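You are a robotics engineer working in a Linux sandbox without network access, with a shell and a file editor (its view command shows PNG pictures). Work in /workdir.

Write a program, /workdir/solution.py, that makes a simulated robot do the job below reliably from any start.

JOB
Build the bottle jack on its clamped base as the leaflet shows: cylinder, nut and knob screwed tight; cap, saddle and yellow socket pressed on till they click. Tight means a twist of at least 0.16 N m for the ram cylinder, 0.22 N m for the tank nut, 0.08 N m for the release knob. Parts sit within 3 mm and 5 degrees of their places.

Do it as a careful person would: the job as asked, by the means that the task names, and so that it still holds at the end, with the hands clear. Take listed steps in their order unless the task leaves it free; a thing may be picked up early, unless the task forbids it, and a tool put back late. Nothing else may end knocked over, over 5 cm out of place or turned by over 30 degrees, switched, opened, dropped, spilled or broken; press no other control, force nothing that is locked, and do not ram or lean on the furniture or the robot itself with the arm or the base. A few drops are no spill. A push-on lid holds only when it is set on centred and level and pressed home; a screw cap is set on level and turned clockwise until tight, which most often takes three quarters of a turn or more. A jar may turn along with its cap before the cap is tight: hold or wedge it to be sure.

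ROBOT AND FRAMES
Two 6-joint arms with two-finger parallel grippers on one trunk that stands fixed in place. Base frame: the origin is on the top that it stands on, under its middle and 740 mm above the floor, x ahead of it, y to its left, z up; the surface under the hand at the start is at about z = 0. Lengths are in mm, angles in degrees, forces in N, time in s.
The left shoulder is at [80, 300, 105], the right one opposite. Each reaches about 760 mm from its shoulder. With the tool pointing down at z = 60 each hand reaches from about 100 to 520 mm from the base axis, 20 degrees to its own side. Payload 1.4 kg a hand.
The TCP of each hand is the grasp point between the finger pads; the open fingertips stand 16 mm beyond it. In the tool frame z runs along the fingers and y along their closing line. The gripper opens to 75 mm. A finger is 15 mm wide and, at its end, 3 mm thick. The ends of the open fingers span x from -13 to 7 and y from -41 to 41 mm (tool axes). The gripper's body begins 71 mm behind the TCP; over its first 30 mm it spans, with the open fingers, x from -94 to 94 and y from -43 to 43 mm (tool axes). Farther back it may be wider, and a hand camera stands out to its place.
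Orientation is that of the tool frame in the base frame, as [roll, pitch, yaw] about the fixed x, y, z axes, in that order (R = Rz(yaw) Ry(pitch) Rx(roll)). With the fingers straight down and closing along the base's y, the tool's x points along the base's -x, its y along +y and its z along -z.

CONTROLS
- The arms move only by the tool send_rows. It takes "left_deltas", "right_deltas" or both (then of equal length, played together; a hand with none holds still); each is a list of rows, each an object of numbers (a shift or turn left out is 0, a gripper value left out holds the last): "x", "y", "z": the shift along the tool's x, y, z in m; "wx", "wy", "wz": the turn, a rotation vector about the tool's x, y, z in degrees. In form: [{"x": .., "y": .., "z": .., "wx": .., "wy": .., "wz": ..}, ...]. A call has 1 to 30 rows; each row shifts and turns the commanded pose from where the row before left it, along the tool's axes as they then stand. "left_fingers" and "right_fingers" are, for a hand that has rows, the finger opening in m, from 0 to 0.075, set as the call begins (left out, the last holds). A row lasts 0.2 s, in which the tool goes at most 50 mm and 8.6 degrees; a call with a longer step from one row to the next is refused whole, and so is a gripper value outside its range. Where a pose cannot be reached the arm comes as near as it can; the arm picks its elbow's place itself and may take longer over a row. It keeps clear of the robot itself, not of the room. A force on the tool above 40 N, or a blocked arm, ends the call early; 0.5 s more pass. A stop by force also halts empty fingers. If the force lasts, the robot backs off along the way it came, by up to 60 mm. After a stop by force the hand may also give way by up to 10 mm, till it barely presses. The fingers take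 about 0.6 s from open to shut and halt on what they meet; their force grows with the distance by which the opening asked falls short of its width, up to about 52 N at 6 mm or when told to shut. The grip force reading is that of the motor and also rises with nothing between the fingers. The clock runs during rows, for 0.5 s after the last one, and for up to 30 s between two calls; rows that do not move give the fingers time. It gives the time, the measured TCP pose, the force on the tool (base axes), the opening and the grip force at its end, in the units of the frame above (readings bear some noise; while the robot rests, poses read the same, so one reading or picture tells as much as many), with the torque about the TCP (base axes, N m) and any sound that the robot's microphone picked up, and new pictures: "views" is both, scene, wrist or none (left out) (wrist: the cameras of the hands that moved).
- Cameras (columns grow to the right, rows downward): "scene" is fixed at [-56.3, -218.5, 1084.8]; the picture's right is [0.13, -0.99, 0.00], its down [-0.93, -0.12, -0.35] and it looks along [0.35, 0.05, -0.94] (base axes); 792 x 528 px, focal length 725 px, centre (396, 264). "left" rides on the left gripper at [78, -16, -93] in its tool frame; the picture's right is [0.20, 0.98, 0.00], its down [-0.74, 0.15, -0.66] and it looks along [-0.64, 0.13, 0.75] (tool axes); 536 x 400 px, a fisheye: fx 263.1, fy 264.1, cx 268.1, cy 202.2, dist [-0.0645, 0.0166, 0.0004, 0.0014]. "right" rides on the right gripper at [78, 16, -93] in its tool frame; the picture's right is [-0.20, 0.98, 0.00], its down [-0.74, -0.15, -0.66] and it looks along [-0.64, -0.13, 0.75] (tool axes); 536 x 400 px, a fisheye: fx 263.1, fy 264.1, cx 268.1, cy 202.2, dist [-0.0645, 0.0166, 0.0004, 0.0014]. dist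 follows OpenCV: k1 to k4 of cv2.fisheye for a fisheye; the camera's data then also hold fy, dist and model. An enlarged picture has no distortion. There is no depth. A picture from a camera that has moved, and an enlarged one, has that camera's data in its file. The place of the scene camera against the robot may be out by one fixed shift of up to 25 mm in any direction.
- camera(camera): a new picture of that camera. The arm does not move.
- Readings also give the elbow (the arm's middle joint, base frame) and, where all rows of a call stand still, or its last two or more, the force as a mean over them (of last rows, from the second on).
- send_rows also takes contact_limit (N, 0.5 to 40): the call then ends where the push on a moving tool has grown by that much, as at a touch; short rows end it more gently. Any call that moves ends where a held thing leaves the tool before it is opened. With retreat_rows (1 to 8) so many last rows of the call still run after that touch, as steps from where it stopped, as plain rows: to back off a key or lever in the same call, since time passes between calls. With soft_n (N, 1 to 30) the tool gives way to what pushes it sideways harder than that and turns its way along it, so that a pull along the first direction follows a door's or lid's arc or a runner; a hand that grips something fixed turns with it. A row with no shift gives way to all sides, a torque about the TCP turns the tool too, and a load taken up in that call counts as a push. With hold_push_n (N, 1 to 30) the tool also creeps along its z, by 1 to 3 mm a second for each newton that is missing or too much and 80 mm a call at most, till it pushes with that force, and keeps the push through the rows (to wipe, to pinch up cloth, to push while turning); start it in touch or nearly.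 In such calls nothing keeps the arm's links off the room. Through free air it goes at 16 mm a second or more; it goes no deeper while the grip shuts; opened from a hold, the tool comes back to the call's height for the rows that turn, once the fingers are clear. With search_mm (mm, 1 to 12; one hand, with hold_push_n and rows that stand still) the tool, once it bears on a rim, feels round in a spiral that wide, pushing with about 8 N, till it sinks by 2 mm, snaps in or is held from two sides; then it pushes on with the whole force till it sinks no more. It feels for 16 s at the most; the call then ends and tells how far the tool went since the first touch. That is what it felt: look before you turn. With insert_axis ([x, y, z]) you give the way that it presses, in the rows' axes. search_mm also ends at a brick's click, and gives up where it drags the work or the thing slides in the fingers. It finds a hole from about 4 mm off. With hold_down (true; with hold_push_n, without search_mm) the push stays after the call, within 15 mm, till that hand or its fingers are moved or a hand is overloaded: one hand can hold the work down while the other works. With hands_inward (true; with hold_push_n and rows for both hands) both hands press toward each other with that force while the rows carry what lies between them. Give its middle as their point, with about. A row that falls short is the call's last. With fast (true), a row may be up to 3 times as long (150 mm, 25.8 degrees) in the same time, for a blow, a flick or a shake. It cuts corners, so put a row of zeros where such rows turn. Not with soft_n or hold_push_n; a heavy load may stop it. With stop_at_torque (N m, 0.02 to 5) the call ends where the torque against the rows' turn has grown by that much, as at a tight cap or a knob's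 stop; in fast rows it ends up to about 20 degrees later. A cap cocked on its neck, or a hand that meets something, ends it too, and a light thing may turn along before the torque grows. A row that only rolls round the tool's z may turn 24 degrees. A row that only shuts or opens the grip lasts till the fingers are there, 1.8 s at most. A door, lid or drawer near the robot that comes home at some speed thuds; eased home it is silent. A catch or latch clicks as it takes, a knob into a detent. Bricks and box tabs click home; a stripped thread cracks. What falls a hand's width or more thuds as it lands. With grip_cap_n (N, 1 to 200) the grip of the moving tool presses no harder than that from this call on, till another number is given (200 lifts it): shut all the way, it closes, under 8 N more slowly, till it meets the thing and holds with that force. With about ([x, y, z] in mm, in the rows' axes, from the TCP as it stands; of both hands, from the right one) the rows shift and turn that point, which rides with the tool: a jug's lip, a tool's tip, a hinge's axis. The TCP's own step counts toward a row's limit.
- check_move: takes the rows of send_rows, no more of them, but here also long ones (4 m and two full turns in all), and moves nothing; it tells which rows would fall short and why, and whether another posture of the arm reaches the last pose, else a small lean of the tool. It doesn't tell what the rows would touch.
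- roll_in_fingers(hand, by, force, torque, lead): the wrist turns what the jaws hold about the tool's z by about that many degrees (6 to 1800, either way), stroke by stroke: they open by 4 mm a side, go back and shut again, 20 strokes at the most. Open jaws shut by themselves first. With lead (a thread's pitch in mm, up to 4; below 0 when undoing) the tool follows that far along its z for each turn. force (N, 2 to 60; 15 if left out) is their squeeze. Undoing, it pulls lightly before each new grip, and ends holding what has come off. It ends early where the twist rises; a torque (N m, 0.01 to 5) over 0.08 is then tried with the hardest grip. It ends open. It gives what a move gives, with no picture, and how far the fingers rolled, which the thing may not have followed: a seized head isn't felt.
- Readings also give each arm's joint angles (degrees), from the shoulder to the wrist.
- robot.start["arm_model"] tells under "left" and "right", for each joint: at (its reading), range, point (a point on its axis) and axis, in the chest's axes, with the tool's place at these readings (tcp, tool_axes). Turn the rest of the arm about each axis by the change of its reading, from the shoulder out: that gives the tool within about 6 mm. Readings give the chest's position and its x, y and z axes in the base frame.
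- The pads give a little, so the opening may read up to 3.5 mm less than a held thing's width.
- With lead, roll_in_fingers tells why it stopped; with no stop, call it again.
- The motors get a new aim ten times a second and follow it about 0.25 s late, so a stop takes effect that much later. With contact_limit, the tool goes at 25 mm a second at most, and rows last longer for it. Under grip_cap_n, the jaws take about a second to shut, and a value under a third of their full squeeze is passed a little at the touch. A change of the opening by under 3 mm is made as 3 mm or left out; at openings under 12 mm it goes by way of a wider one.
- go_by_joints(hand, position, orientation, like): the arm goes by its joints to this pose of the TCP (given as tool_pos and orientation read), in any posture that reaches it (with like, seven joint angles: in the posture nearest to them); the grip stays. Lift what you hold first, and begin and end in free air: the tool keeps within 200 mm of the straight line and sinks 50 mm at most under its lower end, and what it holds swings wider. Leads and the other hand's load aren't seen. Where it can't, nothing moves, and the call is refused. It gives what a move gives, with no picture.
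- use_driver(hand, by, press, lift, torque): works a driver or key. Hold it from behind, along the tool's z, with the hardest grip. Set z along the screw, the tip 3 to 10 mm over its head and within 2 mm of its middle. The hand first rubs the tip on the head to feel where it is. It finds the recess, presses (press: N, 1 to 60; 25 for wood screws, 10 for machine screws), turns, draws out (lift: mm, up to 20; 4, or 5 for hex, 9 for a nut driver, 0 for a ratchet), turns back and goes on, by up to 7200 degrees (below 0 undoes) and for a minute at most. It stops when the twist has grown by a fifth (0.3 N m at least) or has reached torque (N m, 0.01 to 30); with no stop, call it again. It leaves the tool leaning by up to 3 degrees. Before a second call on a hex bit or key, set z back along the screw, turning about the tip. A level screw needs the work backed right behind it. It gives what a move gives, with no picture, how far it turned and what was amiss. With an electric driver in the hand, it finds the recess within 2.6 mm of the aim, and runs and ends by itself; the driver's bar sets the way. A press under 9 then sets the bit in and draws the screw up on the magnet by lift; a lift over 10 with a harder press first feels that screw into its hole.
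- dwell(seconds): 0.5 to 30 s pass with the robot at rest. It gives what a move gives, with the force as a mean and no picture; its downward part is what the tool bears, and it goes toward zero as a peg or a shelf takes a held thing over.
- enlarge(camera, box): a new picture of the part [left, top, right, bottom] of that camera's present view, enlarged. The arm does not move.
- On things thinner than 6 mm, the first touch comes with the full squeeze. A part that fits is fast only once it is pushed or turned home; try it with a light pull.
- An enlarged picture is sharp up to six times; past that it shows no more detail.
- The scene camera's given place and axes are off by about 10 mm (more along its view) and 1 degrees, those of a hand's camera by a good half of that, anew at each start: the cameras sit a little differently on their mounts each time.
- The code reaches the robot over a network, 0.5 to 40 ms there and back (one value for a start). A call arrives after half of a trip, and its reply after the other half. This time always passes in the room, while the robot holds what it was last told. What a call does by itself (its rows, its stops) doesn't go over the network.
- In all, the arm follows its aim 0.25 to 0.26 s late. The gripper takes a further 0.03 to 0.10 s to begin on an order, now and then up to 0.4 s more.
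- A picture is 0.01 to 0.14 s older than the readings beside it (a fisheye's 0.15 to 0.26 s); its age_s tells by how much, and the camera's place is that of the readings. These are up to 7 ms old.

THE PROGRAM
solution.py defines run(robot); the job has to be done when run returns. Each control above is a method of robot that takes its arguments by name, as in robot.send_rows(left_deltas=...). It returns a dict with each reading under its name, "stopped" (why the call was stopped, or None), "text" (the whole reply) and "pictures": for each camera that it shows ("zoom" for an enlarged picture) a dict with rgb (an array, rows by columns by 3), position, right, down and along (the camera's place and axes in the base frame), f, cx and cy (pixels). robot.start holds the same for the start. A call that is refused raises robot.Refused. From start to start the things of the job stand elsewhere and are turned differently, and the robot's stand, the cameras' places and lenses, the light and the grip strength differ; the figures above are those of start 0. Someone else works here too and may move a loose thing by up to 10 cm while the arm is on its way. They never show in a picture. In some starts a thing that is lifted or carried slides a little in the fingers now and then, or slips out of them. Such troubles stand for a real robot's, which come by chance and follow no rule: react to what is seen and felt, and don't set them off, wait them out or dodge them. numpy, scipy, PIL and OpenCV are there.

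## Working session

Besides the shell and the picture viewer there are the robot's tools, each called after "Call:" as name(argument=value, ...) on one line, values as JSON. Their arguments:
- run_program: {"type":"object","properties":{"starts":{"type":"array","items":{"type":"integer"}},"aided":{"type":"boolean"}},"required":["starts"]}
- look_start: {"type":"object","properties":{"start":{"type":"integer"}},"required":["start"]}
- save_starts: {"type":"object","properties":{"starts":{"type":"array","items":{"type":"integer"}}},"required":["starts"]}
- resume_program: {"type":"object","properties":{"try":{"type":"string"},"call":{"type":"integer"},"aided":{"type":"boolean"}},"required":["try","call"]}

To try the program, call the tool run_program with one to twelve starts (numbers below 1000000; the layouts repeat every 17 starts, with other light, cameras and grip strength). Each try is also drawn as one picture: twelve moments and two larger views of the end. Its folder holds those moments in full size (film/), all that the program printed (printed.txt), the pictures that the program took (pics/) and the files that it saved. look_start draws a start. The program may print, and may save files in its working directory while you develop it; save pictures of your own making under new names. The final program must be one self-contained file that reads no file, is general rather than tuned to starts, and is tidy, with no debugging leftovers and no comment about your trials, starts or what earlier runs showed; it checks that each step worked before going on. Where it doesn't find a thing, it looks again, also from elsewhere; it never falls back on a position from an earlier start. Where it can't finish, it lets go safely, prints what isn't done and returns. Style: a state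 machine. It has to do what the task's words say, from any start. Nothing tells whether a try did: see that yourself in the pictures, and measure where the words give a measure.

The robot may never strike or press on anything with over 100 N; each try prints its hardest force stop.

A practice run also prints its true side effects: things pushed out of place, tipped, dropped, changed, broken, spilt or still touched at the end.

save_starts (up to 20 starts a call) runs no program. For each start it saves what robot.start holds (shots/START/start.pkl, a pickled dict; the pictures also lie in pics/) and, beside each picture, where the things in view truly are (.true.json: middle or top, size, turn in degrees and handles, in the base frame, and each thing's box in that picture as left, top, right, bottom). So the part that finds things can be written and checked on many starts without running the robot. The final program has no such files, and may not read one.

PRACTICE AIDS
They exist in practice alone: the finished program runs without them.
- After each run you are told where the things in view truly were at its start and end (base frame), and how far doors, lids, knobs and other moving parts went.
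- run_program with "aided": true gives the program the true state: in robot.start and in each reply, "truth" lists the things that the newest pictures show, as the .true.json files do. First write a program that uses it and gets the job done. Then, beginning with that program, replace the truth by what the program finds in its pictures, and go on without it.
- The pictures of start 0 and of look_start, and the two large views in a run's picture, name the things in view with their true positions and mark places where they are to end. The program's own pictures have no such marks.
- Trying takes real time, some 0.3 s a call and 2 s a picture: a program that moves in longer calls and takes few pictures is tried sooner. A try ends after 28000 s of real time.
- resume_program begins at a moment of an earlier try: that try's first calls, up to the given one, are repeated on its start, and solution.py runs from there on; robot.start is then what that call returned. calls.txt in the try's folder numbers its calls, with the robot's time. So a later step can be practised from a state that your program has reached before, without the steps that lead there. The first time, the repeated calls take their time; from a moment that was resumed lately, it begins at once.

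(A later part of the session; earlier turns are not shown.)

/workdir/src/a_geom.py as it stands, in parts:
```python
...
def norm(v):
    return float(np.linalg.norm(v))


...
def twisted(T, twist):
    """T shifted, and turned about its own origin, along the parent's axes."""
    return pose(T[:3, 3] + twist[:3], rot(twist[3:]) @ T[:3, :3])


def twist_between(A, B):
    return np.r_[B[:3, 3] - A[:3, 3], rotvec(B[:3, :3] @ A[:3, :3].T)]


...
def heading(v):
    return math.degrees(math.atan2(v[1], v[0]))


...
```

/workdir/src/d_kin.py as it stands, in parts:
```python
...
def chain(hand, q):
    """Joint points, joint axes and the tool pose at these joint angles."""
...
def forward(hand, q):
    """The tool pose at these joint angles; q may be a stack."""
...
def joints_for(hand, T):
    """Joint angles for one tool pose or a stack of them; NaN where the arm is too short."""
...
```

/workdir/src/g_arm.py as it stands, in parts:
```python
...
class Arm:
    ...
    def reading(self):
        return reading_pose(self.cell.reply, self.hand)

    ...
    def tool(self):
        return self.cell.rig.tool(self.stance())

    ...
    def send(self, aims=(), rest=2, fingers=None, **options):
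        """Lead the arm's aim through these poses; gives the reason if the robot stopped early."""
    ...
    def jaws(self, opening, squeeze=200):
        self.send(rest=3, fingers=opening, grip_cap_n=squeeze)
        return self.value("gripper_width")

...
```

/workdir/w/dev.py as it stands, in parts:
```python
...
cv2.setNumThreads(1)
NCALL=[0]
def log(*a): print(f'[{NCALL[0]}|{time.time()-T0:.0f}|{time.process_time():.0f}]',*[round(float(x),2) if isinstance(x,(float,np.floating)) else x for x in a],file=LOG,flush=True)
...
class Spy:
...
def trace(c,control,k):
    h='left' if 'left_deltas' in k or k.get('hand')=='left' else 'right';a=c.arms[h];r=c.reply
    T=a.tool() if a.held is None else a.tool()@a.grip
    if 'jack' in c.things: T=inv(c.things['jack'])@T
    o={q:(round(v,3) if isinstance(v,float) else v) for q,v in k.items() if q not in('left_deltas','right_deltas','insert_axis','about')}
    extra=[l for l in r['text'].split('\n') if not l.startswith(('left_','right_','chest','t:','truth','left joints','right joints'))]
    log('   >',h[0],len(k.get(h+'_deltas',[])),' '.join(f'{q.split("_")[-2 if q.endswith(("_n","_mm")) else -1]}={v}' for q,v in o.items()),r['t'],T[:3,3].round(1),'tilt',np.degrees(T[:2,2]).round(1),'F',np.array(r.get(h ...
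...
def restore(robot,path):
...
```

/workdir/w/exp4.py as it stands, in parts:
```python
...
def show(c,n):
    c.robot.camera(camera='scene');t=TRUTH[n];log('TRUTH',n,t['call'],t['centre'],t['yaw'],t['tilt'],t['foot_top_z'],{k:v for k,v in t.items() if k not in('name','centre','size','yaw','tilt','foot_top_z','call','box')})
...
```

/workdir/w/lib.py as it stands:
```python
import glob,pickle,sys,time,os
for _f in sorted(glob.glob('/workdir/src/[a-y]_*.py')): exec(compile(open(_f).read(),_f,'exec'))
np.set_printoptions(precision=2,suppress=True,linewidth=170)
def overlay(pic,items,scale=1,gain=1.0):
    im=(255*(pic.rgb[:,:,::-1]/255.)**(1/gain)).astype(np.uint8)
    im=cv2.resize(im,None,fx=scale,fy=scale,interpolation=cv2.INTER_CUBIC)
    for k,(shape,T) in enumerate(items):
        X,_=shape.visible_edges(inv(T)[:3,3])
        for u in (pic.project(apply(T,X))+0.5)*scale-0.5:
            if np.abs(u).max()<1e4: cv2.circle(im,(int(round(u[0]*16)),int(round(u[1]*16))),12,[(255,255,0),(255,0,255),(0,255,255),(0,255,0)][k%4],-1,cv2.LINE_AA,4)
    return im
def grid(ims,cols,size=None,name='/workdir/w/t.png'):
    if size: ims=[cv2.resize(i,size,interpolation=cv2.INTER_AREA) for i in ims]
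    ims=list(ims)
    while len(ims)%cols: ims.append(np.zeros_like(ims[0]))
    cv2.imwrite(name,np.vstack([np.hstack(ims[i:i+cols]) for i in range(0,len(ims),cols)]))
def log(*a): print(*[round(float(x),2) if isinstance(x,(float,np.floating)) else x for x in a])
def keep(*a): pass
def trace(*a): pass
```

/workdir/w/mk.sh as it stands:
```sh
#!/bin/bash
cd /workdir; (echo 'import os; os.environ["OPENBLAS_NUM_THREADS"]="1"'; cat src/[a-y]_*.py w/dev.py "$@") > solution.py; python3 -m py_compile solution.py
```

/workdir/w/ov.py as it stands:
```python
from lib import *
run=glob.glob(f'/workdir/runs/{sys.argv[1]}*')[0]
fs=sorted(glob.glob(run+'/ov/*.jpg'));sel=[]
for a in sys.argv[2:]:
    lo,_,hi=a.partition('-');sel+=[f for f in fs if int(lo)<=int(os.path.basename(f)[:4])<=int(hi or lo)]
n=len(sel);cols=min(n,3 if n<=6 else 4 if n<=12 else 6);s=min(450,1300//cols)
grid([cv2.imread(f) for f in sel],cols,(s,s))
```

```bash
cd /workdir && w/lg 011_start0 74 94;  w/lg 011_start0 136 146; w/lg 011_start0 183 213
```

```text
74 > r 3 124.7 [49.5 -38.6 30.9] tilt [0.3 0.2] F [0.8 0.9 0.6] L [0.1 -2.4 -0.1] Tz 0.0 w 23.1 19.6
74 entered [-0.5 1.14 8.89] [50.03 -39.7 22.06]
75 > r 3 125.9 [49.9 -38.8 29.] tilt [0.3 0.2] F [0.8 0.9 2.2] L [0.4 -1.6 -1.1] Tz 0.01 w 23.1 20.3
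76 > r 3 127.0 [49.9 -38.8 28.9] tilt [0.3 0.2] F [1.8 2.1 3.3] L [0.4 -1.3 -3.3] Tz -0.01 w 23.1 20.1
77 > r 3 128.1 [49.9 -38.8 28.8] tilt [0.3 0.2] F [1.8 1.7 4.6] L [0.5 -1.3 -5.4] Tz 0.04 w 23.1 19.4
78 > r 3 129.3 [49.7 -38.6 28.7] tilt [0.3 0.2] F [2.5 2.9 6.4] L [0.3 -1.4 -7.6] Tz 0.03 w 23.1 20.0
79 held knob 0.63 0.71 [0.22 0.05 -0.02 0.14 -0.55 0.01]
79 stalled [-0.39 1.3 6.68]
79 SNAPSHOT knob_set 79
80 TRUTH knob 80 [334.0, -14.0, 46.0] 135.0 0 [30.0, 63.0] {}
81 > r 23 torque=0.12 134.6 [51. -40.6 28.5] tilt [-0.6 -0.4] F [0.3 -0.3 1.5] L [0.4 1.3 -3.] Tz 0.01 w 23.1 20.2
82 TRUTH knob 82 [334.0, -14.0, 46.0] 16.0 0 [29.0, 62.0] {}
83 > r 3 135.8 [51.6 -40.5 28.6] tilt [-0.7 -0.6] F [-0.8 -1.4 -0.3] L [0.3 0.2 -0.1] Tz 0.02 w 23.1 20.7
84 > r 3 cap=200 fingers=0.034 137.1 [51.7 -40.2 28.6] tilt [-0.8 -0.6] F [-1.5 -2. -0.4] L [0.5 -0.2 -0.1] Tz 0.01 w 34.0 0.2
85 > r 18 141.2 [49.3 -39.8 26.5] tilt [-0.1 -0.1] F [3. 3.6 0.3] L [0.4 -1.1 2.5] Tz -0.02 w 34.0 0.0
86 > r 3 142.4 [49.8 -40.7 27.8] tilt [-0. -0.] F [0.9 0.8 -0.9] L [0.9 -1. 3.6] Tz -0.05 w 34.0 0.1
87 > r 3 cap=20 fingers=0.0 144.1 [50.7 -40.6 29.5] tilt [-0.2 -0.1] F [0.7 0.7 0.2] L [0.7 -0.1 1.9] Tz 0.01 w 23.1 18.6
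88 > r 23 torque=0.12 149.7 [49.7 -40.4 28.6] tilt [-0.2 -0.6] F [0.2 0.3 2.2] L [0.4 0.1 -3.6] Tz 0.02 w 23.1 18.4
89 TRUTH knob 89 [334.0, -14.0, 45.0] -103.0 0 [29.0, 62.0] {}
90 > r 3 150.8 [50.1 -40.4 28.7] tilt [-0.3 -0.6] F [0.6 -0.2 0.8] L [0.5 -0.1 -0.1] Tz 0.06 w 23.1 18.7
91 > r 3 cap=200 fingers=0.034 152.2 [50.1 -40.4 28.6] tilt [-0.3 -0.6] F [0.2 -0.2 0.2] L [0.5 -0.1 0.] Tz 0.04 w 34.0 0.1
92 > r 18 156.3 [49.4 -39.4 25.3] tilt [-0.1 -0.2] F [1.2 1.5 0.2] L [0.4 -1.4 3.2] Tz 0.01 w 34.0 0.1
93 > r 3 157.4 [50.1 -40.1 27.] tilt [-0.1 -0.2] F [2. 1.8 -0.2] L [0.7 -1.3 4.7] Tz 0.01 w 34.0 0.1
94 > r 3 cap=20 fingers=0.0 159.2 [50.4 -40.2 27.5] tilt [-0.2 -0.1] F [-1.5 -1.9 -0.2] L [0.5 -0.8 4.2] Tz -0.02 w 23.1 17.9
136 TRUTH knob 136 [334.0, -14.0, 43.0] -104.0 0 [26.0, 59.0] {}
137 > r 3 258.2 [51.5 -39.4 28.1] tilt [-0.6 -1.6] F [2.3 -0.8 3.1] L [0.1 0.1 -0.3] Tz 0.04 w 22.8 18.3
138 > r 3 cap=200 fingers=0.034 259.3 [48.8 -42.1 23.7] tilt [-0.5 -1.7] F [1.8 0.7 1.2] L [3. -2.7 4.1] Tz 0.01 w 34.0 0.1
139 > r 18 263.4 [46.1 -41.9 17.1] tilt [-0.4 -0.1] F [1.1 0.6 -0.3] L [2.3 -4.2 8.5] Tz -0.07 w 34.0 0.1
140 > r 4 264.9 [48.2 -42.5 25.1] tilt [0.2 -0.1] F [0.8 1.6 -0.6] L [3.9 -5. 9.1] Tz 0.0 w 34.0 0.2
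141 > r 3 266.0 [49.9 -39.8 28.4] tilt [0.2 -0.1] F [-2. -1.8 -0.7] L [3.9 -5. 6.4] Tz 0.02 w 34.0 0.1
142 > r 3 cap=20 fingers=0.0 267.8 [50. -39.6 28.4] tilt [0.2 -0.1] F [0.3 0.7 0.4] L [3.8 -4.9 6.4] Tz 0.01 w 23.1 17.6
143 > r 23 torque=0.12 268.9 [49.9 -39.1 28.5] tilt [0.1 -0.6] F [-0.6 -0.6 0.4] L [-3.2 3.9 -7.] Tz -0.05 w 23.1 17.7 stopped in row 3 (right hand): the torque grew by the amount asked; the commanded pose is now the mea
144 TRUTH knob 144 [334.0, -14.0, 43.0] -109.0 0 [26.0, 59.0] {}
144 SNAPSHOT knob_tight 144
145 > r 3 270.1 [49.9 -39.1 28.3] tilt [0.1 -0.6] F [0.5 -0.3 0.] L [-0. -0. 0.2] Tz 0.01 w 23.1 17.8
146 > r 3 cap=200 fingers=0.034 271.4 [49.8 -38.9 28.3] tilt [0.1 -0.6] F [-0.4 -0.7 -0.] L [-0.2 -0.1 0.2] Tz -0.03 w 34.0 0.0
183 > r 3 313.6 [49.8 34.6 24.] tilt [0.1 -0.8] F [2.3 2.6 6.3] L [-0. -0.2 -9.3] Tz 0.03 w 17.0 31.1
184 held cap 0.49 0.62 [0.34 -0.59 0.67 -0.41 -0.45 -0.]
184 stalled [-0.09 0.58 0.21]
184 SNAPSHOT cap_set 184
185 TRUTH cap 185 [408.0, -14.0, 33.0] 2.0 1 [25.0, 40.0] {}
186 > r 3 314.9 [49.6 34.4 24.1] tilt [-0.1 -0.9] F [-1.6 -0.7 5.3] L [-0.9 0.1 -11.3] Tz -0.02 w 17.0 30.7
187 > r 3 316.0 [49.6 34.4 24.] tilt [0.2 -0.4] F [-2.9 -1.6 4.2] L [-0.9 -0.7 -13.7] Tz 0.02 w 17.0 31.2
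188 > r 3 317.1 [49.7 34.5 23.9] tilt [0.2 -0.4] F [0.3 2. 7.2] L [-1. -1.5 -16.2] Tz -0.02 w 17.0 30.7
189 > r 3 318.3 [49.7 34.5 23.8] tilt [0.4 -0.5] F [0.8 2.4 7.5] L [-1.1 -2.1 -18.5] Tz -0.01 w 17.0 30.7
190 > r 3 319.4 [49.7 34.5 23.7] tilt [0.4 -0.5] F [0.6 2.6 9.7] L [-1.2 -2.8 -20.9] Tz 0.02 w 17.0 30.7
191 > r 3 320.5 [50. 34.5 23.7] tilt [0.6 -0.9] F [-3.6 -1.6 7.3] L [-1.2 -3.3 -23.4] Tz -0.01 w 17.0 30.7
192 > r 3 321.7 [49.9 34.4 23.5] tilt [0.2 -0.3] F [-3.2 -1.2 8.7] L [-1.2 -3.7 -25.8] Tz -0.02 w 17.0 30.6
193 > r 3 322.8 [50.1 33.8 22.7] tilt [0.3 -0.2] F [-1.2 1.5 10.2] L [-0.7 -4.1 -27.4] Tz 0.01 w 17.0 30.6 heard: snap
194 > r 7 324.8 [50.7 34.1 24.] tilt [0.2 -0.4] F [-2.8 -3. -2.2] L [0.6 -0.5 -1.3] Tz -0.02 w 17.0 30.8
195 > r 3 cap=200 fingers=0.028 326.1 [50.1 34.2 23.5] tilt [0.2 -0.2] F [-1.4 -1.5 -0.6] L [0.5 -1.2 -0.9] Tz -0.03 w 28.2 0.0
196 > r 6 327.8 [50.9 33.5 62.5] tilt [0.2 0.1] F [-0.7 -0.9 -0.5] L [0.8 -0.3 2.1] Tz 0.0 w 28.2 0.1
197 TRUTH cap 197 [408.0, -14.0, 32.0] 2.0 0 [24.0, 39.0] {}
198 jack right 0.72 0.69 [-0.04 -0.23 -0.51 0.07 -0.02 -0.03]
199 sight right cap 0.67 1.0 [-0.06 0.68 -0.17 -0.11 0.15 0.03]
199 BUILT cap [-0.35 -0.22 -0.47 0.19 -0.03 90.45]
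199 SNAPSHOT seal 199
200 > r 24 333.5 [295.8 -85.7 133.7] tilt [1.1 -0.3] F [1.6 0.7 0.5] L [-0.2 -0.6 0.6] Tz -0.01 w 28.2 0.0
201 sight right seal 0.84 1.0 [-0.49 7.94 -0.16 0.05 -0.01 0.01]
201 PLAN seal right -3.92 0.0 15.3 0
202 > r 3 cap=200 fingers=0.074 335.5 [296. -85.8 133.7] tilt [1.2 -0.4] F [-0.3 -0.1 -0.2] L [0. -0.6 0.6] Tz 0.03 w 73.8 0.1
203 > r 6 337.2 [283.4 -89.9 42.4] tilt [0.1 0.1] F [0. -0.8 0.6] L [-1.8 -0.1 -0.2] Tz 0.01 w 73.8 0.1
204 sight right seal 0.9 1.0 [0.26 0.33 0.1 -0.01 -0.01 -0.]
205 > r 3 338.5 [282. -92.1 35.3] tilt [-0.3 -0.1] F [0.1 0.2 1.3] L [-1.2 -0.5 -0.3] Tz 0.02 w 73.8 0.1
206 sight right seal 0.92 0.92 [-0.25 -0.45 -0.5 -0.04 -0.01 -0.]
207 > r 3 339.7 [282.5 -91.7 28.5] tilt [0. -0.2] F [1.1 0.5 0.9] L [-1.5 -0.2 -0.] Tz 0.02 w 73.8 0.0
208 > r 3 340.9 [282.4 -91.5 26.8] tilt [-0.1 0.] F [0.7 0.3 0.8] L [-1.9 -0.7 -0.1] Tz 0.02 w 73.8 0.1
209 > r 3 cap=8 fingers=0.0 343.2 [282.7 -91.9 26.2] tilt [0. -0.1] F [-0.2 0. 0.1] L [-1.5 -0.4 0.5] Tz 0.02 w 57.1 7.1
210 sight right seal 0.9 0.92 [-0.09 0.41 0.6 -0.07 0.34 -0.02]
211 > r 6 345.0 [282.6 -93.2 30.9] tilt [-0.1 0.6] F [-0.2 0.1 -1.5] L [-0.3 -0. 2.7] Tz -0.01 w 57.1 7.1
212 held seal 0.89 0.92 [0.04 -0.16 0.22 -0.07 -0.01 0.]
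213 > r 21 349.8 [-13.5 5.6 89.1] tilt [5.5 -4.1] F [-4.6 -6.7 -2.9] L [-4. -12.5 -46.6] Tz -0.02 w 41.1 0.2 heard: thud stopped in row 19 (right hand): the held thing left the tool; the commanded pose is now the measure
213 Traceback (most recent call last):
 File "solution.py", line 1579, in run
 snapshot(c,n);step(c,n)
 ~~~~^^^^^
 File "solution.py", line 1555, in step
 a.other().park();take(c,n,A);seat=set_on(c,n,B)
 ~~~~~~^^^^^^^
 File "solution.py", line 1427, in set_on
 arm.travel(raised(hold.tool(), hold.lift))
 ~~~~~~~~~~^^^^^^^^^^^^^^^^^^^^^^^^^^^^^^^^
 File "solution.py", line 989, in travel
 raise Setback(f"the arm was stopped on its way ({stopped})")
<run_path>.Setback: the arm was stopped on its way (stopped in row 19 (right hand): the held thing left the tool; the commanded pose is now the measured one)
```

```bash
cd /workdir && w/lg 011_start4 344 380;  w/lg 011_start4 490 500; cd w; python3 ov.py 011_start4 362 367-384 419 487-500
```

```text
344 > l 3 570.0 [-1.2 1.6 29.8] tilt [0. 0.4] F [-1.3 0.8 -3.] L [5.3 -3.1 6.1] Tz -0.03 w 31.3 30.2
345 > l 3 571.1 [-0.1 1.6 29.7] tilt [-0.1 0.3] F [2. -0.3 -1.4] L [4. -2.9 4.9] Tz -0.02 w 31.3 30.0
346 > l 3 572.2 [0.4 -0.7 26.6] tilt [0.1 0.5] F [3.1 -1.3 -0.7] L [4.6 -1.7 6.7] Tz -0.01 w 31.3 30.0
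347 > l 3 573.4 [1. -0.1 26.1] tilt [0. 0.4] F [1.2 -0.8 -1.4] L [4.6 -1.1 5.9] Tz 0.03 w 31.3 29.9
348 > l 3 574.5 [0.4 0.9 25.4] tilt [0.1 0.2] F [1.9 -1.7 -0.5] L [3.8 -0.7 5.3] Tz 0.01 w 31.3 30.0
349 > l 3 575.6 [-0.3 0.6 23.8] tilt [0.1 0.2] F [1.5 -0.9 -1.8] L [3.4 -0.6 5.6] Tz -0.01 w 31.3 30.1
349 entered [0.08 0.45 4.8] [-0.41 0.16 18.99]
350 > l 3 576.8 [-0.5 2. 22.2] tilt [0.1 -0.2] F [3. -1.4 0.4] L [1.8 -0.6 5.1] Tz 0.02 w 31.3 29.8
351 > l 3 577.9 [-0.4 2.3 22.2] tilt [-0. -0.4] F [2.4 -1.7 0.6] L [1.5 -0.4 3.1] Tz -0.02 w 31.3 29.9
352 > l 3 579.1 [-0.4 2.3 22.1] tilt [-0. -0.4] F [3.4 -2.1 2.7] L [1.2 -0.2 1.2] Tz 0.02 w 31.3 30.0
353 held cylinder 0.69 0.78 [-1.81 -0.32 -0.17 -0.23 1.51 0.01]
353 stalled [0.36 0.37 2.95]
353 SNAPSHOT cylinder_set 353
354 TRUTH cylinder 354 [374.0, 136.0, 79.0] 30.0 0 [23.0, 135.0] {}
355 > l 23 torque=0.24 580.5 [-0.1 3. 22.] tilt [-0.3 -0.4] F [-2.6 2.1 -2.8] L [-0.2 -0.4 -5.2] Tz -0.02 w 31.5 29.9 stopped in row 4 (left hand): the torque grew by the amount asked; the commanded pose is now the measu
356 TRUTH cylinder 356 [374.0, 136.0, 79.0] 24.0 0 [23.0, 135.0] {}
356 SNAPSHOT cylinder_tight 356
357 > l 3 581.7 [0.2 2.8 22.] tilt [-0.3 -0.4] F [-0.5 0.9 -0.4] L [0.2 0.3 -0.] Tz -0.04 w 31.3 29.9
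358 > l 3 cap=200 fingers=0.042 582.8 [0.4 2.7 22.1] tilt [-0.3 -0.4] F [1. -0.3 0.4] L [0.3 0.5 -0.1] Tz 0.02 w 42.4 0.1
359 > l 10 585.3 [-2.3 -21.5 159.8] tilt [1.8 20.9] F [-0.6 1. -2.4] L [0.8 -0.2 3.3] Tz -0.04 w 42.4 0.0
360 TRUTH cylinder 360 [374.0, 136.0, 79.0] 24.0 0 [23.0, 135.0] {}
361 jack left 0.74 0.75 [0.15 -0.01 -0.11 0.07 -0.03 0.04]
362 sight left cylinder 0.68 0.97 [-1.81 0.25 0.01 0.32 0.9 -0.25]
362 BUILT cylinder [0.09 1.08 3.01 -0.29 0.39 113.98]
362 SNAPSHOT ram 362
363 > l 12 588.7 [-119.3 6.6 170.5] tilt [-28.4 13.3] F [2. -2.5 0.7] L [0.9 0.6 -0.3] Tz 0.0 w 42.4 0.0
364 sight left ram 0.74 0.84 [-11.03 -0.28 0.39 0.15 0.01 0.01]
364 PLAN ram left -2.51 30.0 134.09 0
365 > l 3 cap=200 fingers=0.04 590.9 [-120.1 7.6 170.2] tilt [-28.3 13.3] F [1.1 -1. 0.7] L [-0.1 -0.2 0.] Tz 0.01 w 39.4 0.1
366 > l 11 593.6 [-177.6 -0.8 174.5] tilt [0.2 28.3] F [0.9 -0.9 0.3] L [-0.7 -0.2 0.7] Tz 0.01 w 39.4 0.1
367 sight left ram 0.73 0.84 [0.4 -0.3 0.52 -0.02 -0.19 -0.07]
368 > l 5 595.3 [-176.6 8.3 157.7] tilt [0.5 29.] F [0. -0. 1.] L [0.5 0.2 -0.6] Tz 0.0 w 39.4 0.1
369 sight left ram 0.67 0.84 [-0.04 -0.41 -0.28 0.02 -0. -0.03]
370 > l 5 596.9 [-176.7 16.8 143.9] tilt [0.5 29.1] F [-0. 0.5 1.2] L [1.1 1.2 -2.] Tz -0.02 w 39.4 0.1
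371 > l 3 598.1 [-176.7 18.1 140.5] tilt [0.5 29.] F [-0.2 0.4 0.9] L [1.4 0.6 -1.8] Tz 0.01 w 39.4 0.2
372 > l 3 cap=45 fingers=0.0 599.4 [-176.6 18.2 139.7] tilt [0.2 28.9] F [-1.6 0.3 -0.1] L [1.3 1. -1.] Tz -0.03 w 23.6 49.5
373 sight left ram 0.59 0.75 [-0.1 0.3 -0.28 0.15 0.25 0.02]
374 > l 8 601.6 [-176.4 9.4 25.5] tilt [0.1 3.5] F [-1.4 0. -6.] L [7.4 -0.3 13.8] Tz 0.02 w 23.6 50.2
375 held ram 0.66 0.92 [0.76 0.47 -0.38 0.11 -0.23 0.02]
376 > l 11 604.5 [-5. -10.7 137.4] tilt [1.7 3.2] F [1.6 -0.4 -3.4] L [4.7 -0.2 12.5] Tz -0.03 w 23.6 50.4
377 held ram 0.66 0.91 [-0.14 0.01 -0. -0.02 0.12 0.02]
378 jack left 0.74 0.61 [0.92 0.39 -0.37 0.01 -0.01 0.06]
379 sight left cylinder 0.82 0.39 [-1.6 0. -0.07 0.21 -0.01 -0.01]
380 > l 3 606.1 [-1.9 -4.4 134.9] tilt [0.7 0.9] F [4. -1.9 0.5] L [5.4 -0.3 17.1] Tz 0.0 w 23.6 50.2
490 sight left nut 0.7 1.0 [-11.97 -2.23 0.98 0.11 0.12 0.32]
490 PLAN nut left -2.22 30.0 26.09 120
491 > l 3 cap=200 fingers=0.066 738.8 [-231. -117.4 118.1] tilt [20.4 -2.1] F [-1. -0.7 -0.2] L [0.7 -0.7 -1.1] Tz 0.0 w 65.5 0.0
492 > l 14 742.1 [-172.6 -141.1 52.] tilt [-26.1 11.3] F [0.6 -0.7 0.6] L [0.8 -1.3 1.1] Tz -0.02 w 65.5 0.1
493 sight left nut 0.71 1.0 [1.46 1.55 -1.5 -0.12 -0.13 -0.01]
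494 > l 5 743.8 [-177.9 -134.2 39.3] tilt [-26. 12.5] F [-0.4 -1.5 0.6] L [-0.7 -0. -0.5] Tz -0.01 w 65.5 0.1
495 sight left nut 0.65 1.0 [-0.18 0.07 0.14 0.03 -0.14 -0.24]
496 > l 4 745.2 [-184.2 -134.3 27.3] tilt [-26.1 12.3] F [0.4 -1.4 1.] L [0.3 1.2 -0.4] Tz -0.01 w 65.5 0.1
497 > l 3 746.3 [-186.6 -132.4 26.1] tilt [-26.3 12.5] F [-0.3 -1.2 1.4] L [-0.3 0.9 -0.8] Tz 0.05 w 65.5 0.0
498 > l 3 cap=30 fingers=0.0 747.8 [-187. -132.8 25.9] tilt [-26.1 12.3] F [0.2 -0.6 0.8] L [0.1 0.4 -0.6] Tz -0.01 w 55.0 28.4
498 Traceback (most recent call last):
 File "solution.py", line 1579, in run
 snapshot(c,n);step(c,n)
 ~~~~^^^^^
 File "solution.py", line 1555, in step
 a.other().park();take(c,n,A);seat=set_on(c,n,B)
 ~~~~^^^^^^^
 File "solution.py", line 1382, in take
 raise Setback(f"the fingers did not close on the {name}")
<run_path>.Setback: the fingers did not close on the nut
```

View /workdir/w/t.png

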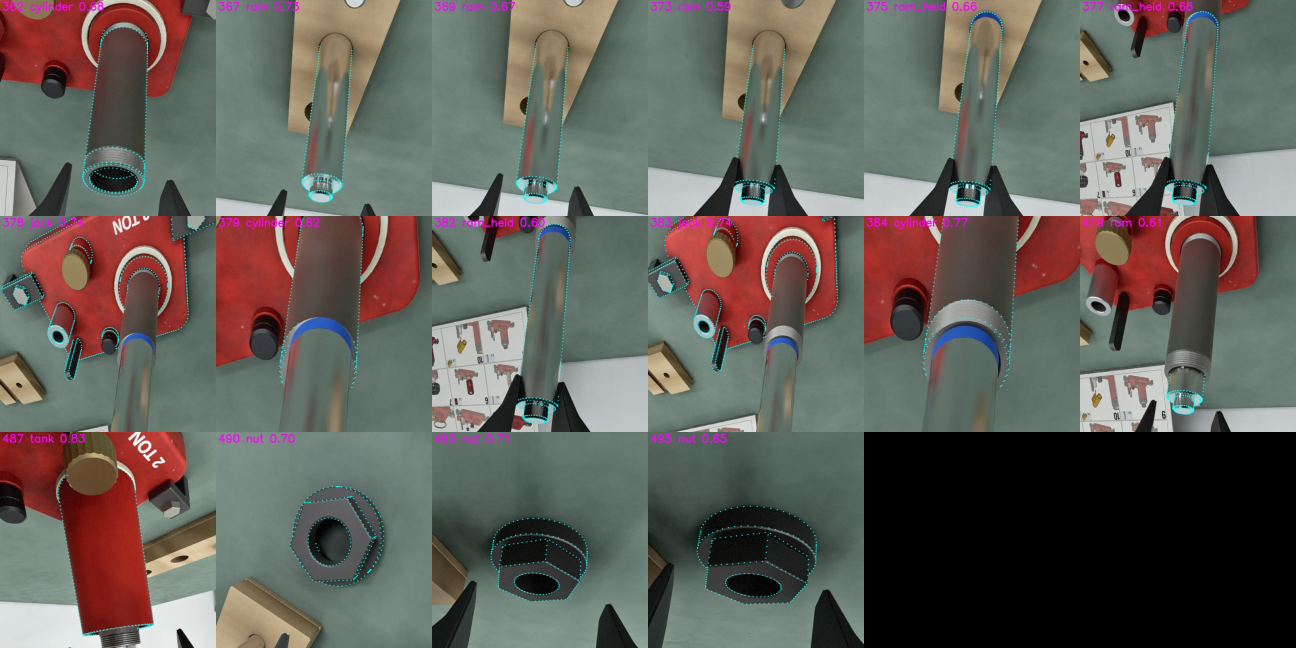

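```bash
cd /workdir && w/lg 011_start0 121 135 | grep -v TRUTH; for s in 0 4; do w/lg 011_start$s | grep " held " | awk '{printf "%s %s %s %s %s %s | ",$1,$3,$4,$6,$7,$8}'; echo; done; w/lg 011_start4 | grep SNAP | tr '\n' ' '
python3 - <<'E'
s=open('/workdir/w/dev.py').read()
s=s.replace("    T=a.tool() if a.held is None","    pickle.dump((NCALL[0],h,a.aim,a.reading(),r.get(h+'_mean force') or r[h+'_ft_force'],r[h+'_wrist_torque'],a.load,a.held,r['stopped']),REC);REC.flush()\n    T=a.tool() if a.held is None").replace("NCALL=[0]","NCALL=[0];REC=open('rec.pkl','wb')")
open('/workdir/w/dev.py','w').write(s)
E
cat > w/exp5.py <<'E'
def run(robot):
    robot=Spy(robot);c=restore(robot,'/workdir/runs/011_start4/state_knob_tight.pkl');a=c.arms['right'];rng=np.random.default_rng(1)
    a.jaws(0,200);q0=a.q.copy();KP=np.array([80,80,80,10,10,10.])
    def wr(F,M):
        p,ax,T=chain('right',a.q);tau=np.cross(ax,(T[:3,3]-p)/1000)@F+ax@M
        G=forward('right',a.q+np.degrees(tau/KP));w=twist_between(a.aim,G);n=int(max(norm(w[3:])/3,norm(w[:3])/10))+1
        a.send([twisted(a.aim,w*(k+1)/n) for k in range(n)],rest=4);log('want',np.array(F),np.array(M),'got',c.reply['right_wrist_torque'],[k for k in c.reply if 'mean' in k])
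    for i in range(14): wr(rng.normal(0,2.5,3)-(0,0,3),rng.normal(0,.15,3)*(1,1,0))
    for f in (5,10,20): wr((0,0,-f),(0,0,0))
    for m in (0,.1,.2,.3,.4,.5,.6,.8,1,1.2,1.5,2,2.5):
        wr((0,0,0),(0,0,-m));show(c,'knob');log('heading',heading(a.tool()[:3,1]))
E
w/mk.sh w/exp4.py w/exp5.py
```

```text
121 > r 3 222.9 [49.9 -40.5 28.3] tilt [-0.3 -0.9] F [0.7 -1.5 1.8] L [0.2 -0. -0.2] Tz 0.03 w 23.1 17.4
122 > r 3 cap=200 fingers=0.034 224.3 [49.1 -41.1 24.8] tilt [-0.2 -1.] F [1.8 1. 1.] L [1.3 -1.2 3.3] Tz 0.04 w 34.0 0.0
123 > r 18 228.4 [46.8 -41.7 19.5] tilt [-0.2 0.1] F [0.8 0.6 -0.2] L [2. -3.5 7.] Tz 0.01 w 34.0 0.0
124 > r 4 229.8 [48.2 -41.9 24.5] tilt [-0.4 0.] F [-1.2 -0.6 -1.4] L [3. -4.5 9.1] Tz 0.0 w 34.0 0.0
125 > r 3 230.9 [50.3 -39.4 28.] tilt [-0.3 -0.] F [-0.5 -0.3 -1.3] L [2.6 -4.5 7.7] Tz -0.05 w 34.0 0.0
126 > r 3 cap=20 fingers=0.0 232.6 [49.6 -39. 29.1] tilt [-0. -0.] F [-1.2 -1.1 -0.4] L [2.2 -5. 6.6] Tz 0.02 w 22.8 18.1
127 > r 23 torque=0.12 238.6 [49.8 -40.5 27.9] tilt [-0.2 -1.1] F [1.2 -0.1 5.5] L [1.3 -0.3 -5.1] Tz 0.05 w 22.8 19.2
129 > r 3 239.8 [51.1 -39.1 28.3] tilt [-0.4 -1.6] F [3.2 -0.1 3.1] L [-0. 0.1 -0.4] Tz 0.0 w 22.8 18.6
130 > r 3 cap=200 fingers=0.034 241.1 [48.4 -40.3 24.7] tilt [-0.2 -1.3] F [0.5 -0.4 1.3] L [1.1 -2.5 3.2] Tz 0.04 w 33.7 0.1
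131 > r 18 245.2 [46.8 -42. 17.3] tilt [-0.1 -0.2] F [3.2 3.4 0.5] L [2.4 -3.5 8.8] Tz -0.02 w 33.7 0.1
132 > r 4 246.6 [48.4 -42.3 24.9] tilt [-0.2 -0.1] F [0.7 1.2 -1.] L [3.9 -4.2 9.9] Tz -0.03 w 33.7 0.0
133 > r 3 247.7 [49.6 -38.9 27.2] tilt [-0.1 -0.3] F [-1.8 -1. -1.1] L [3.2 -4.8 8.9] Tz -0.04 w 33.7 0.1
134 > r 3 cap=20 fingers=0.0 249.4 [49. -38.4 29.3] tilt [-0.1 -0.4] F [-1. -0.9 -0.2] L [2.7 -5.3 6.8] Tz 0.01 w 23.1 19.3
135 > r 23 torque=0.12 257.0 [50.3 -40.5 27.8] tilt [-0.3 -1.2] F [1.8 0.7 5.8] L [1.4 0.1 -5.5] Tz 0.0 w 22.8 18.2
55 knob 0.58 [-0.14 -0.17 0.11 | 57 knob 0.59 [0.03 0.07 -0.14 | 62 knob 0.57 [0.02 0.04 0.03 | 79 knob 0.63 [0.22 0.05 -0.02 | 163 cap 0.68 [-0.36 0.21 -0.89 | 165 cap 0.61 [-0.14 0.22 -0.21 | 169 cap 0.54 [0.02 0.01 0.01 | 184 cap 0.49 [0.34 -0.59 0.67 | 212 seal 0.89 [0.04 -0.16 0.22 | 213 r 21 [-13.5 5.6 89.1] | <run_path>.Setback: arm was on its way | 
60 knob 0.58 [-0.33 0.08 -0.3 | 62 knob 0.61 [-0.1 -0.04 0.09 | 66 knob 0.59 [0.1 0.1 -0.12 | 86 knob 0.59 [0.03 0.01 -0.01 | 239 cap 0.73 [0.26 0.23 -0.67 | 241 cap 0.8 [0.12 0.11 -0.14 | 246 cap 0.79 [-0.08 -0.04 0.06 | 265 cap 0.78 [-0.11 -0.1 0.11 | 293 seal 0.89 [0.21 -0.14 -0.07 | 295 seal 0.93 [0.01 0.02 -0.01 | 300 seal 0.94 [-0. 0. 0.01 | 315 seal 0.88 [-0.03 0.02 0.14 | 335 cylinder 0.72 [0.19 -0.08 -0.34 | 337 cylinder 0.71 [-0.04 -0. -0.18 | 341 cylinder 0.69 [-0.08 -0.05 0.01 | 353 cylinder 0.69 [-1.81 -0.32 -0.17 | 375 ram 0.66 [0.76 0.47 -0.38 | 377 ram 0.66 [-0.14 0.01 -0. | 382 ram 0.6 [-1.26 0.53 -0.09 | 412 ram 0.46 [-3.99 2.6 -0.25 | 434 tank 0.79 [0.73 1.06 -0.49 | 436 tank 0.91 [0.68 1.28 0.26 | 446 tank 0.81 [-0.1 -0.18 -0.04 | 480 tank 0.77 [-4.39 -7.24 -0.19 | 
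42 SNAPSHOT knob 42 86 SNAPSHOT knob_set 86 214 SNAPSHOT knob_tight 214 220 SNAPSHOT cap 220 265 SNAPSHOT cap_set 265 277 SNAPSHOT seal 277 315 SNAPSHOT seal_set 315 322 SNAPSHOT cylinder 322 353 SNAPSHOT cylinder_set 353 356 SNAPSHOT cylinder_tight 356 362 SNAPSHOT ram 362 412 SNAPSHOT ram_set 412 419 SNAPSHOT tank 419 480 SNAPSHOT tank_set 480 487 SNAPSHOT nut 487 
```

Call:
resume_program(try="011_start4", call=214, aided=true)

```text
start 4: the program ran to its end; ended at 472 s after 44 calls; force stops 0; side effects: ja valve is still touched; picture: runs/012_start4/film.png
truly, at the start (base frame, mm): tank seal middle [169.0, -168.0, 14.0], turned -93.0 degrees; jack ram middle [399.0, 313.0, 77.0], turned -91.0 degrees; oil tank middle [161.0, 176.0, 50.0], turned -74.0 degrees; pump plunger middle [341.0, 314.0, 36.0], turned -91.0 degrees; overload valve cap middle [476.0, 182.0, 8.0], turned 10.0 degrees; release knob middle [519.0, -110.0, 17.0], turned 119.0 degrees; ram cylinder middle [169.0, 437.0, 56.0], turned 34.0 degrees; tank nut middle [244.0, 327.0, 12.0], turned 95.0 degrees; jack saddle middle [264.0, -317.0, 8.0], turned 95.0 degrees; handle socket middle [305.0, -93.0, 16.0], turned 53.0 degrees; tube rack middle [406.0, 313.0, 13.0], turned -91.0 degrees; valve stand middle [430.0, -100.0, 11.0], turned -90.0 degrees; leaflet middle [659.0, -187.0, 133.0], turned -88.0 degrees; seal rest middle [169.0, -168.0, 6.0], turned -93.0 degrees
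truly, at the end (base frame, mm): tank seal middle [169.0, -168.0, 14.0], turned -93.0 degrees; jack ram middle [399.0, 313.0, 77.0], turned -91.0 degrees; oil tank middle [161.0, 176.0, 50.0], turned -74.0 degrees; pump plunger middle [341.0, 314.0, 36.0], turned -91.0 degrees; overload valve cap middle [476.0, 182.0, 8.0], turned 10.0 degrees; release knob middle [334.0, 86.0, 39.0], turned -81.0 degrees; ram cylinder middle [169.0, 437.0, 56.0], turned 34.0 degrees; tank nut middle [244.0, 327.0, 12.0], turned 95.0 degrees; jack saddle middle [264.0, -317.0, 8.0], turned 95.0 degrees; valve stand middle [430.0, -100.0, 11.0], turned -90.0 degrees; tube rack middle [406.0, 313.0, 13.0], turned -91.0 degrees; seal rest middle [169.0, -168.0, 6.0], turned -93.0 degrees; leaflet middle [659.0, -187.0, 133.0], turned -88.0 degrees
```

```bash
cd /workdir && w/lg 012 230 | sed 's/TRUTH knob [0-9]*//; s/ {}//' | cut -c1-150; cat > w/a5.py <<'E'
from lib import *
def recs(run):
    f=open(glob.glob(f'/workdir/runs/{run}*/rec.pkl')[0],'rb');D=[]
    while True:
        try: D.append(pickle.load(f))
        except EOFError: return D
if __name__=='__main__':
  E=[];Tq=[]
  for n,h,aim,rd,F,M,load,held,st in recs(sys.argv[1]):
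    q=joints_for(h,rd);p,a,T=chain(h,q)
    Tq.append(np.cross(a,(T[:3,3]-p)/1000)@F+a@M);E.append(np.radians(q-joints_for(h,aim)))
  E=np.array(E);Tq=np.array(Tq)
  for j in range(6):
    c=np.polyfit(E[:,j],Tq[:,j],1);print(j,c,np.std(Tq[:,j]-np.polyval(c,E[:,j])).round(3),np.std(Tq[:,j]).round(3))
E
cd w; python3 a5.py 012
```

```text
230 > r 6 443.4 [47.7 -41.3 22.] tilt [2.3 -0.5] F [0.2 -0.2 5.8] L [-6.3 -11.9 -19.6] Tz -0.04 w 22.6 47.9
230 want [0 0 -5] [0 0 0] got [-0.06, 0.14, -0.04] ['left_mean force', 'right_mean force']
231 > r 7 445.3 [47.9 -42.1 20.5] tilt [2.3 -0.3] F [-1.2 -1.5 9.4] L [-14.2 -23.5 -37.4] Tz -0.04 w 22.6 48.7
231 want [0 0 -10] [0 0 0] got [0.02, -0.03, -0.04] ['left_mean force', 'right_mean force']
232 > r 9 447.6 [50.7 -44.3 17.5] tilt [1.9 0.2] F [1. 1.2 20.] L [-29.1 -48. -68.9] Tz 0.01 w 22.6 47.5
232 want [0 0 -20] [0 0 0] got [-0.12, 0.18, 0.01] ['left_mean force', 'right_mean force']
233 > r 13 450.8 [47. -41.2 22.5] tilt [3.1 -0.5] F [-2.2 -2.9 -0.] L [-2.7 -2.8 -5.2] Tz 0.0 w 22.6 48.3
233 want [0 0 0] [0 0 0] got [0.12, -0.06, 0.0] ['left_mean force', 'right_mean force']
234  [334.0, 86.0, 39.0] -35.0 0 [23.0, 56.0]
234 heading -179.01
235 > r 5 452.4 [47.7 -40.2 22.9] tilt [3.1 -0.5] F [0.8 1.5 0.4] L [-0.4 -0. -0.5] Tz 0.05 w 22.6 48.1
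235 want [0 0 0] [0. 0. -0.1] got [-0.06, 0.0, 0.05] ['left_mean force', 'right_mean force']
236  [334.0, 86.0, 39.0] -35.0 0 [23.0, 56.0]
236 heading -179.21
237 > r 5 453.9 [48.1 -39.4 22.9] tilt [3. -0.4] F [-0.7 0.3 0.6] L [0.5 -1. -0.1] Tz 0.0 w 22.6 48.5
237 want [0 0 0] [0. 0. -0.2] got [-0.04, -0.08, 0.0] ['left_mean force', 'right_mean force']
238  [334.0, 86.0, 39.0] -35.0 0 [23.0, 56.0]
238 heading -179.67
239 > r 5 455.5 [48.2 -39.2 22.9] tilt [3.2 -0.5] F [1.2 3.2 1.2] L [1.8 -1.9 -0.2] Tz 0.0 w 22.6 48.0
239 want [0 0 0] [0. 0. -0.3] got [-0.1, -0.05, 0.0] ['left_mean force', 'right_mean force']
240  [334.0, 86.0, 39.0] -36.0 0 [23.0, 56.0]
240 heading 179.53
241 > r 5 457.1 [48.4 -38.9 22.9] tilt [3.4 -0.6] F [1. 3.2 1.4] L [2.7 -2.8 -0.3] Tz 0.01 w 22.6 48.0
241 want [0 0 0] [0. 0. -0.4] got [-0.11, -0.1, 0.01] ['left_mean force', 'right_mean force']
242  [334.0, 86.0, 39.0] -37.0 0 [23.0, 56.0]
242 heading 178.14
243 > r 5 458.6 [48.5 -38.8 22.9] tilt [3.5 -0.5] F [0.8 3. 0.8] L [3.3 -3.4 -0.4] Tz 0.03 w 22.6 48.3
243 want [0 0 0] [0. 0. -0.5] got [-0.11, -0.06, 0.03] ['left_mean force', 'right_mean force']
244  [334.0, 86.0, 39.0] -39.0 0 [23.0, 56.0]
244 heading 176.26
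245 > r 5 460.2 [48.7 -38.7 22.8] tilt [3.4 -0.2] F [-1.6 1.2 0.1] L [3.9 -4. -0.3] Tz 0.05 w 22.6 47.4
245 want [0 0 0] [0. 0. -0.6] got [-0.05, -0.35, 0.05] ['left_mean force', 'right_mean force']
246  [334.0, 86.0, 39.0] -41.0 0 [23.0, 56.0]
246 heading 174.38
247 > r 6 462.0 [49.5 -38. 22.8] tilt [3.2 -0.1] F [-1.4 2.2 0.7] L [5.4 -5.3 -0.5] Tz 0.08 w 22.6 48.3
247 want [0 0 0] [0. 0. -0.8] got [-0.11, -0.35, 0.08] ['left_mean force', 'right_mean force']
248  [334.0, 86.0, 39.0] -44.0 0 [23.0, 56.0]
248 heading 171.55
249 > r 6 463.8 [49.9 -37.3 22.7] tilt [3.3 -0.1] F [-1.7 1.9 0.8] L [6.8 -6.6 -0.6] Tz 0.1 w 22.6 48.5
249 want [0 0 0] [0 0 -1] got [-0.13, -0.31, 0.1] ['left_mean force', 'right_mean force']
250  [334.0, 86.0, 39.0] -48.0 0 [23.0, 56.0]
250 heading 167.51
251 > r 6 465.5 [50.3 -37.2 22.6] tilt [3. 0.1] F [-2.1 2.7 0.6] L [8.3 -7.6 -0.6] Tz 0.06 w 22.6 49.0
251 want [0 0 0] [0. 0. -1.2] got [-0.17, -0.3, 0.06] ['left_mean force', 'right_mean force']
252  [334.0, 86.0, 39.0] -53.0 0 [23.0, 56.0]
252 heading 162.55
253 > r 7 467.5 [50.7 -37. 22.4] tilt [2.9 0.5] F [-4.7 0. -0.1] L [10.8 -9.1 -0.4] Tz 0.08 w 22.8 48.4
253 want [0 0 0] [0. 0. -1.5] got [-0.19, -0.49, 0.08] ['left_mean force', 'right_mean force']
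254  [334.0, 86.0, 39.0] -59.0 0 [22.0, 56.0]
254 heading 156.17
255 > r 8 469.7 [51. -36.9 22.1] tilt [3.2 0.8] F [-3.4 4. 1.1] L [15. -11.5 -0.3] Tz 0.06 w 22.9 49.6
255 want [0 0 0] [0 0 -2] got [-0.38, -0.42, 0.06] ['left_mean force', 'right_mean force']
256  [334.0, 86.0, 39.0] -69.0 0 [22.0, 56.0]
256 heading 146.85
257 > r 9 472.1 [51.1 -36.7 22.] tilt [4. 1.1] F [-3.9 4.8 1.1] L [19.8 -13.3 -0.] Tz 0.08 w 22.9 49.6
257 want [0 0 0] [0. 0. -2.5] got [-0.49, -0.46, 0.08] ['left_mean force', 'right_mean force']
258  [334.0, 86.0, 39.0] -81.0 0 [22.0, 55.0]
258 heading 134.7
0 [83.35 -0.01] 0.198 1.028
1 [75.   -0.08] 0.348 1.702
2 [65.53 -0.84] 0.897 1.373
3 [10.36 -0.12] 0.464 0.67
4 [10.1  -0.01] 0.048 0.264
5 [ 7.61 -0.03] 0.047 0.097
```

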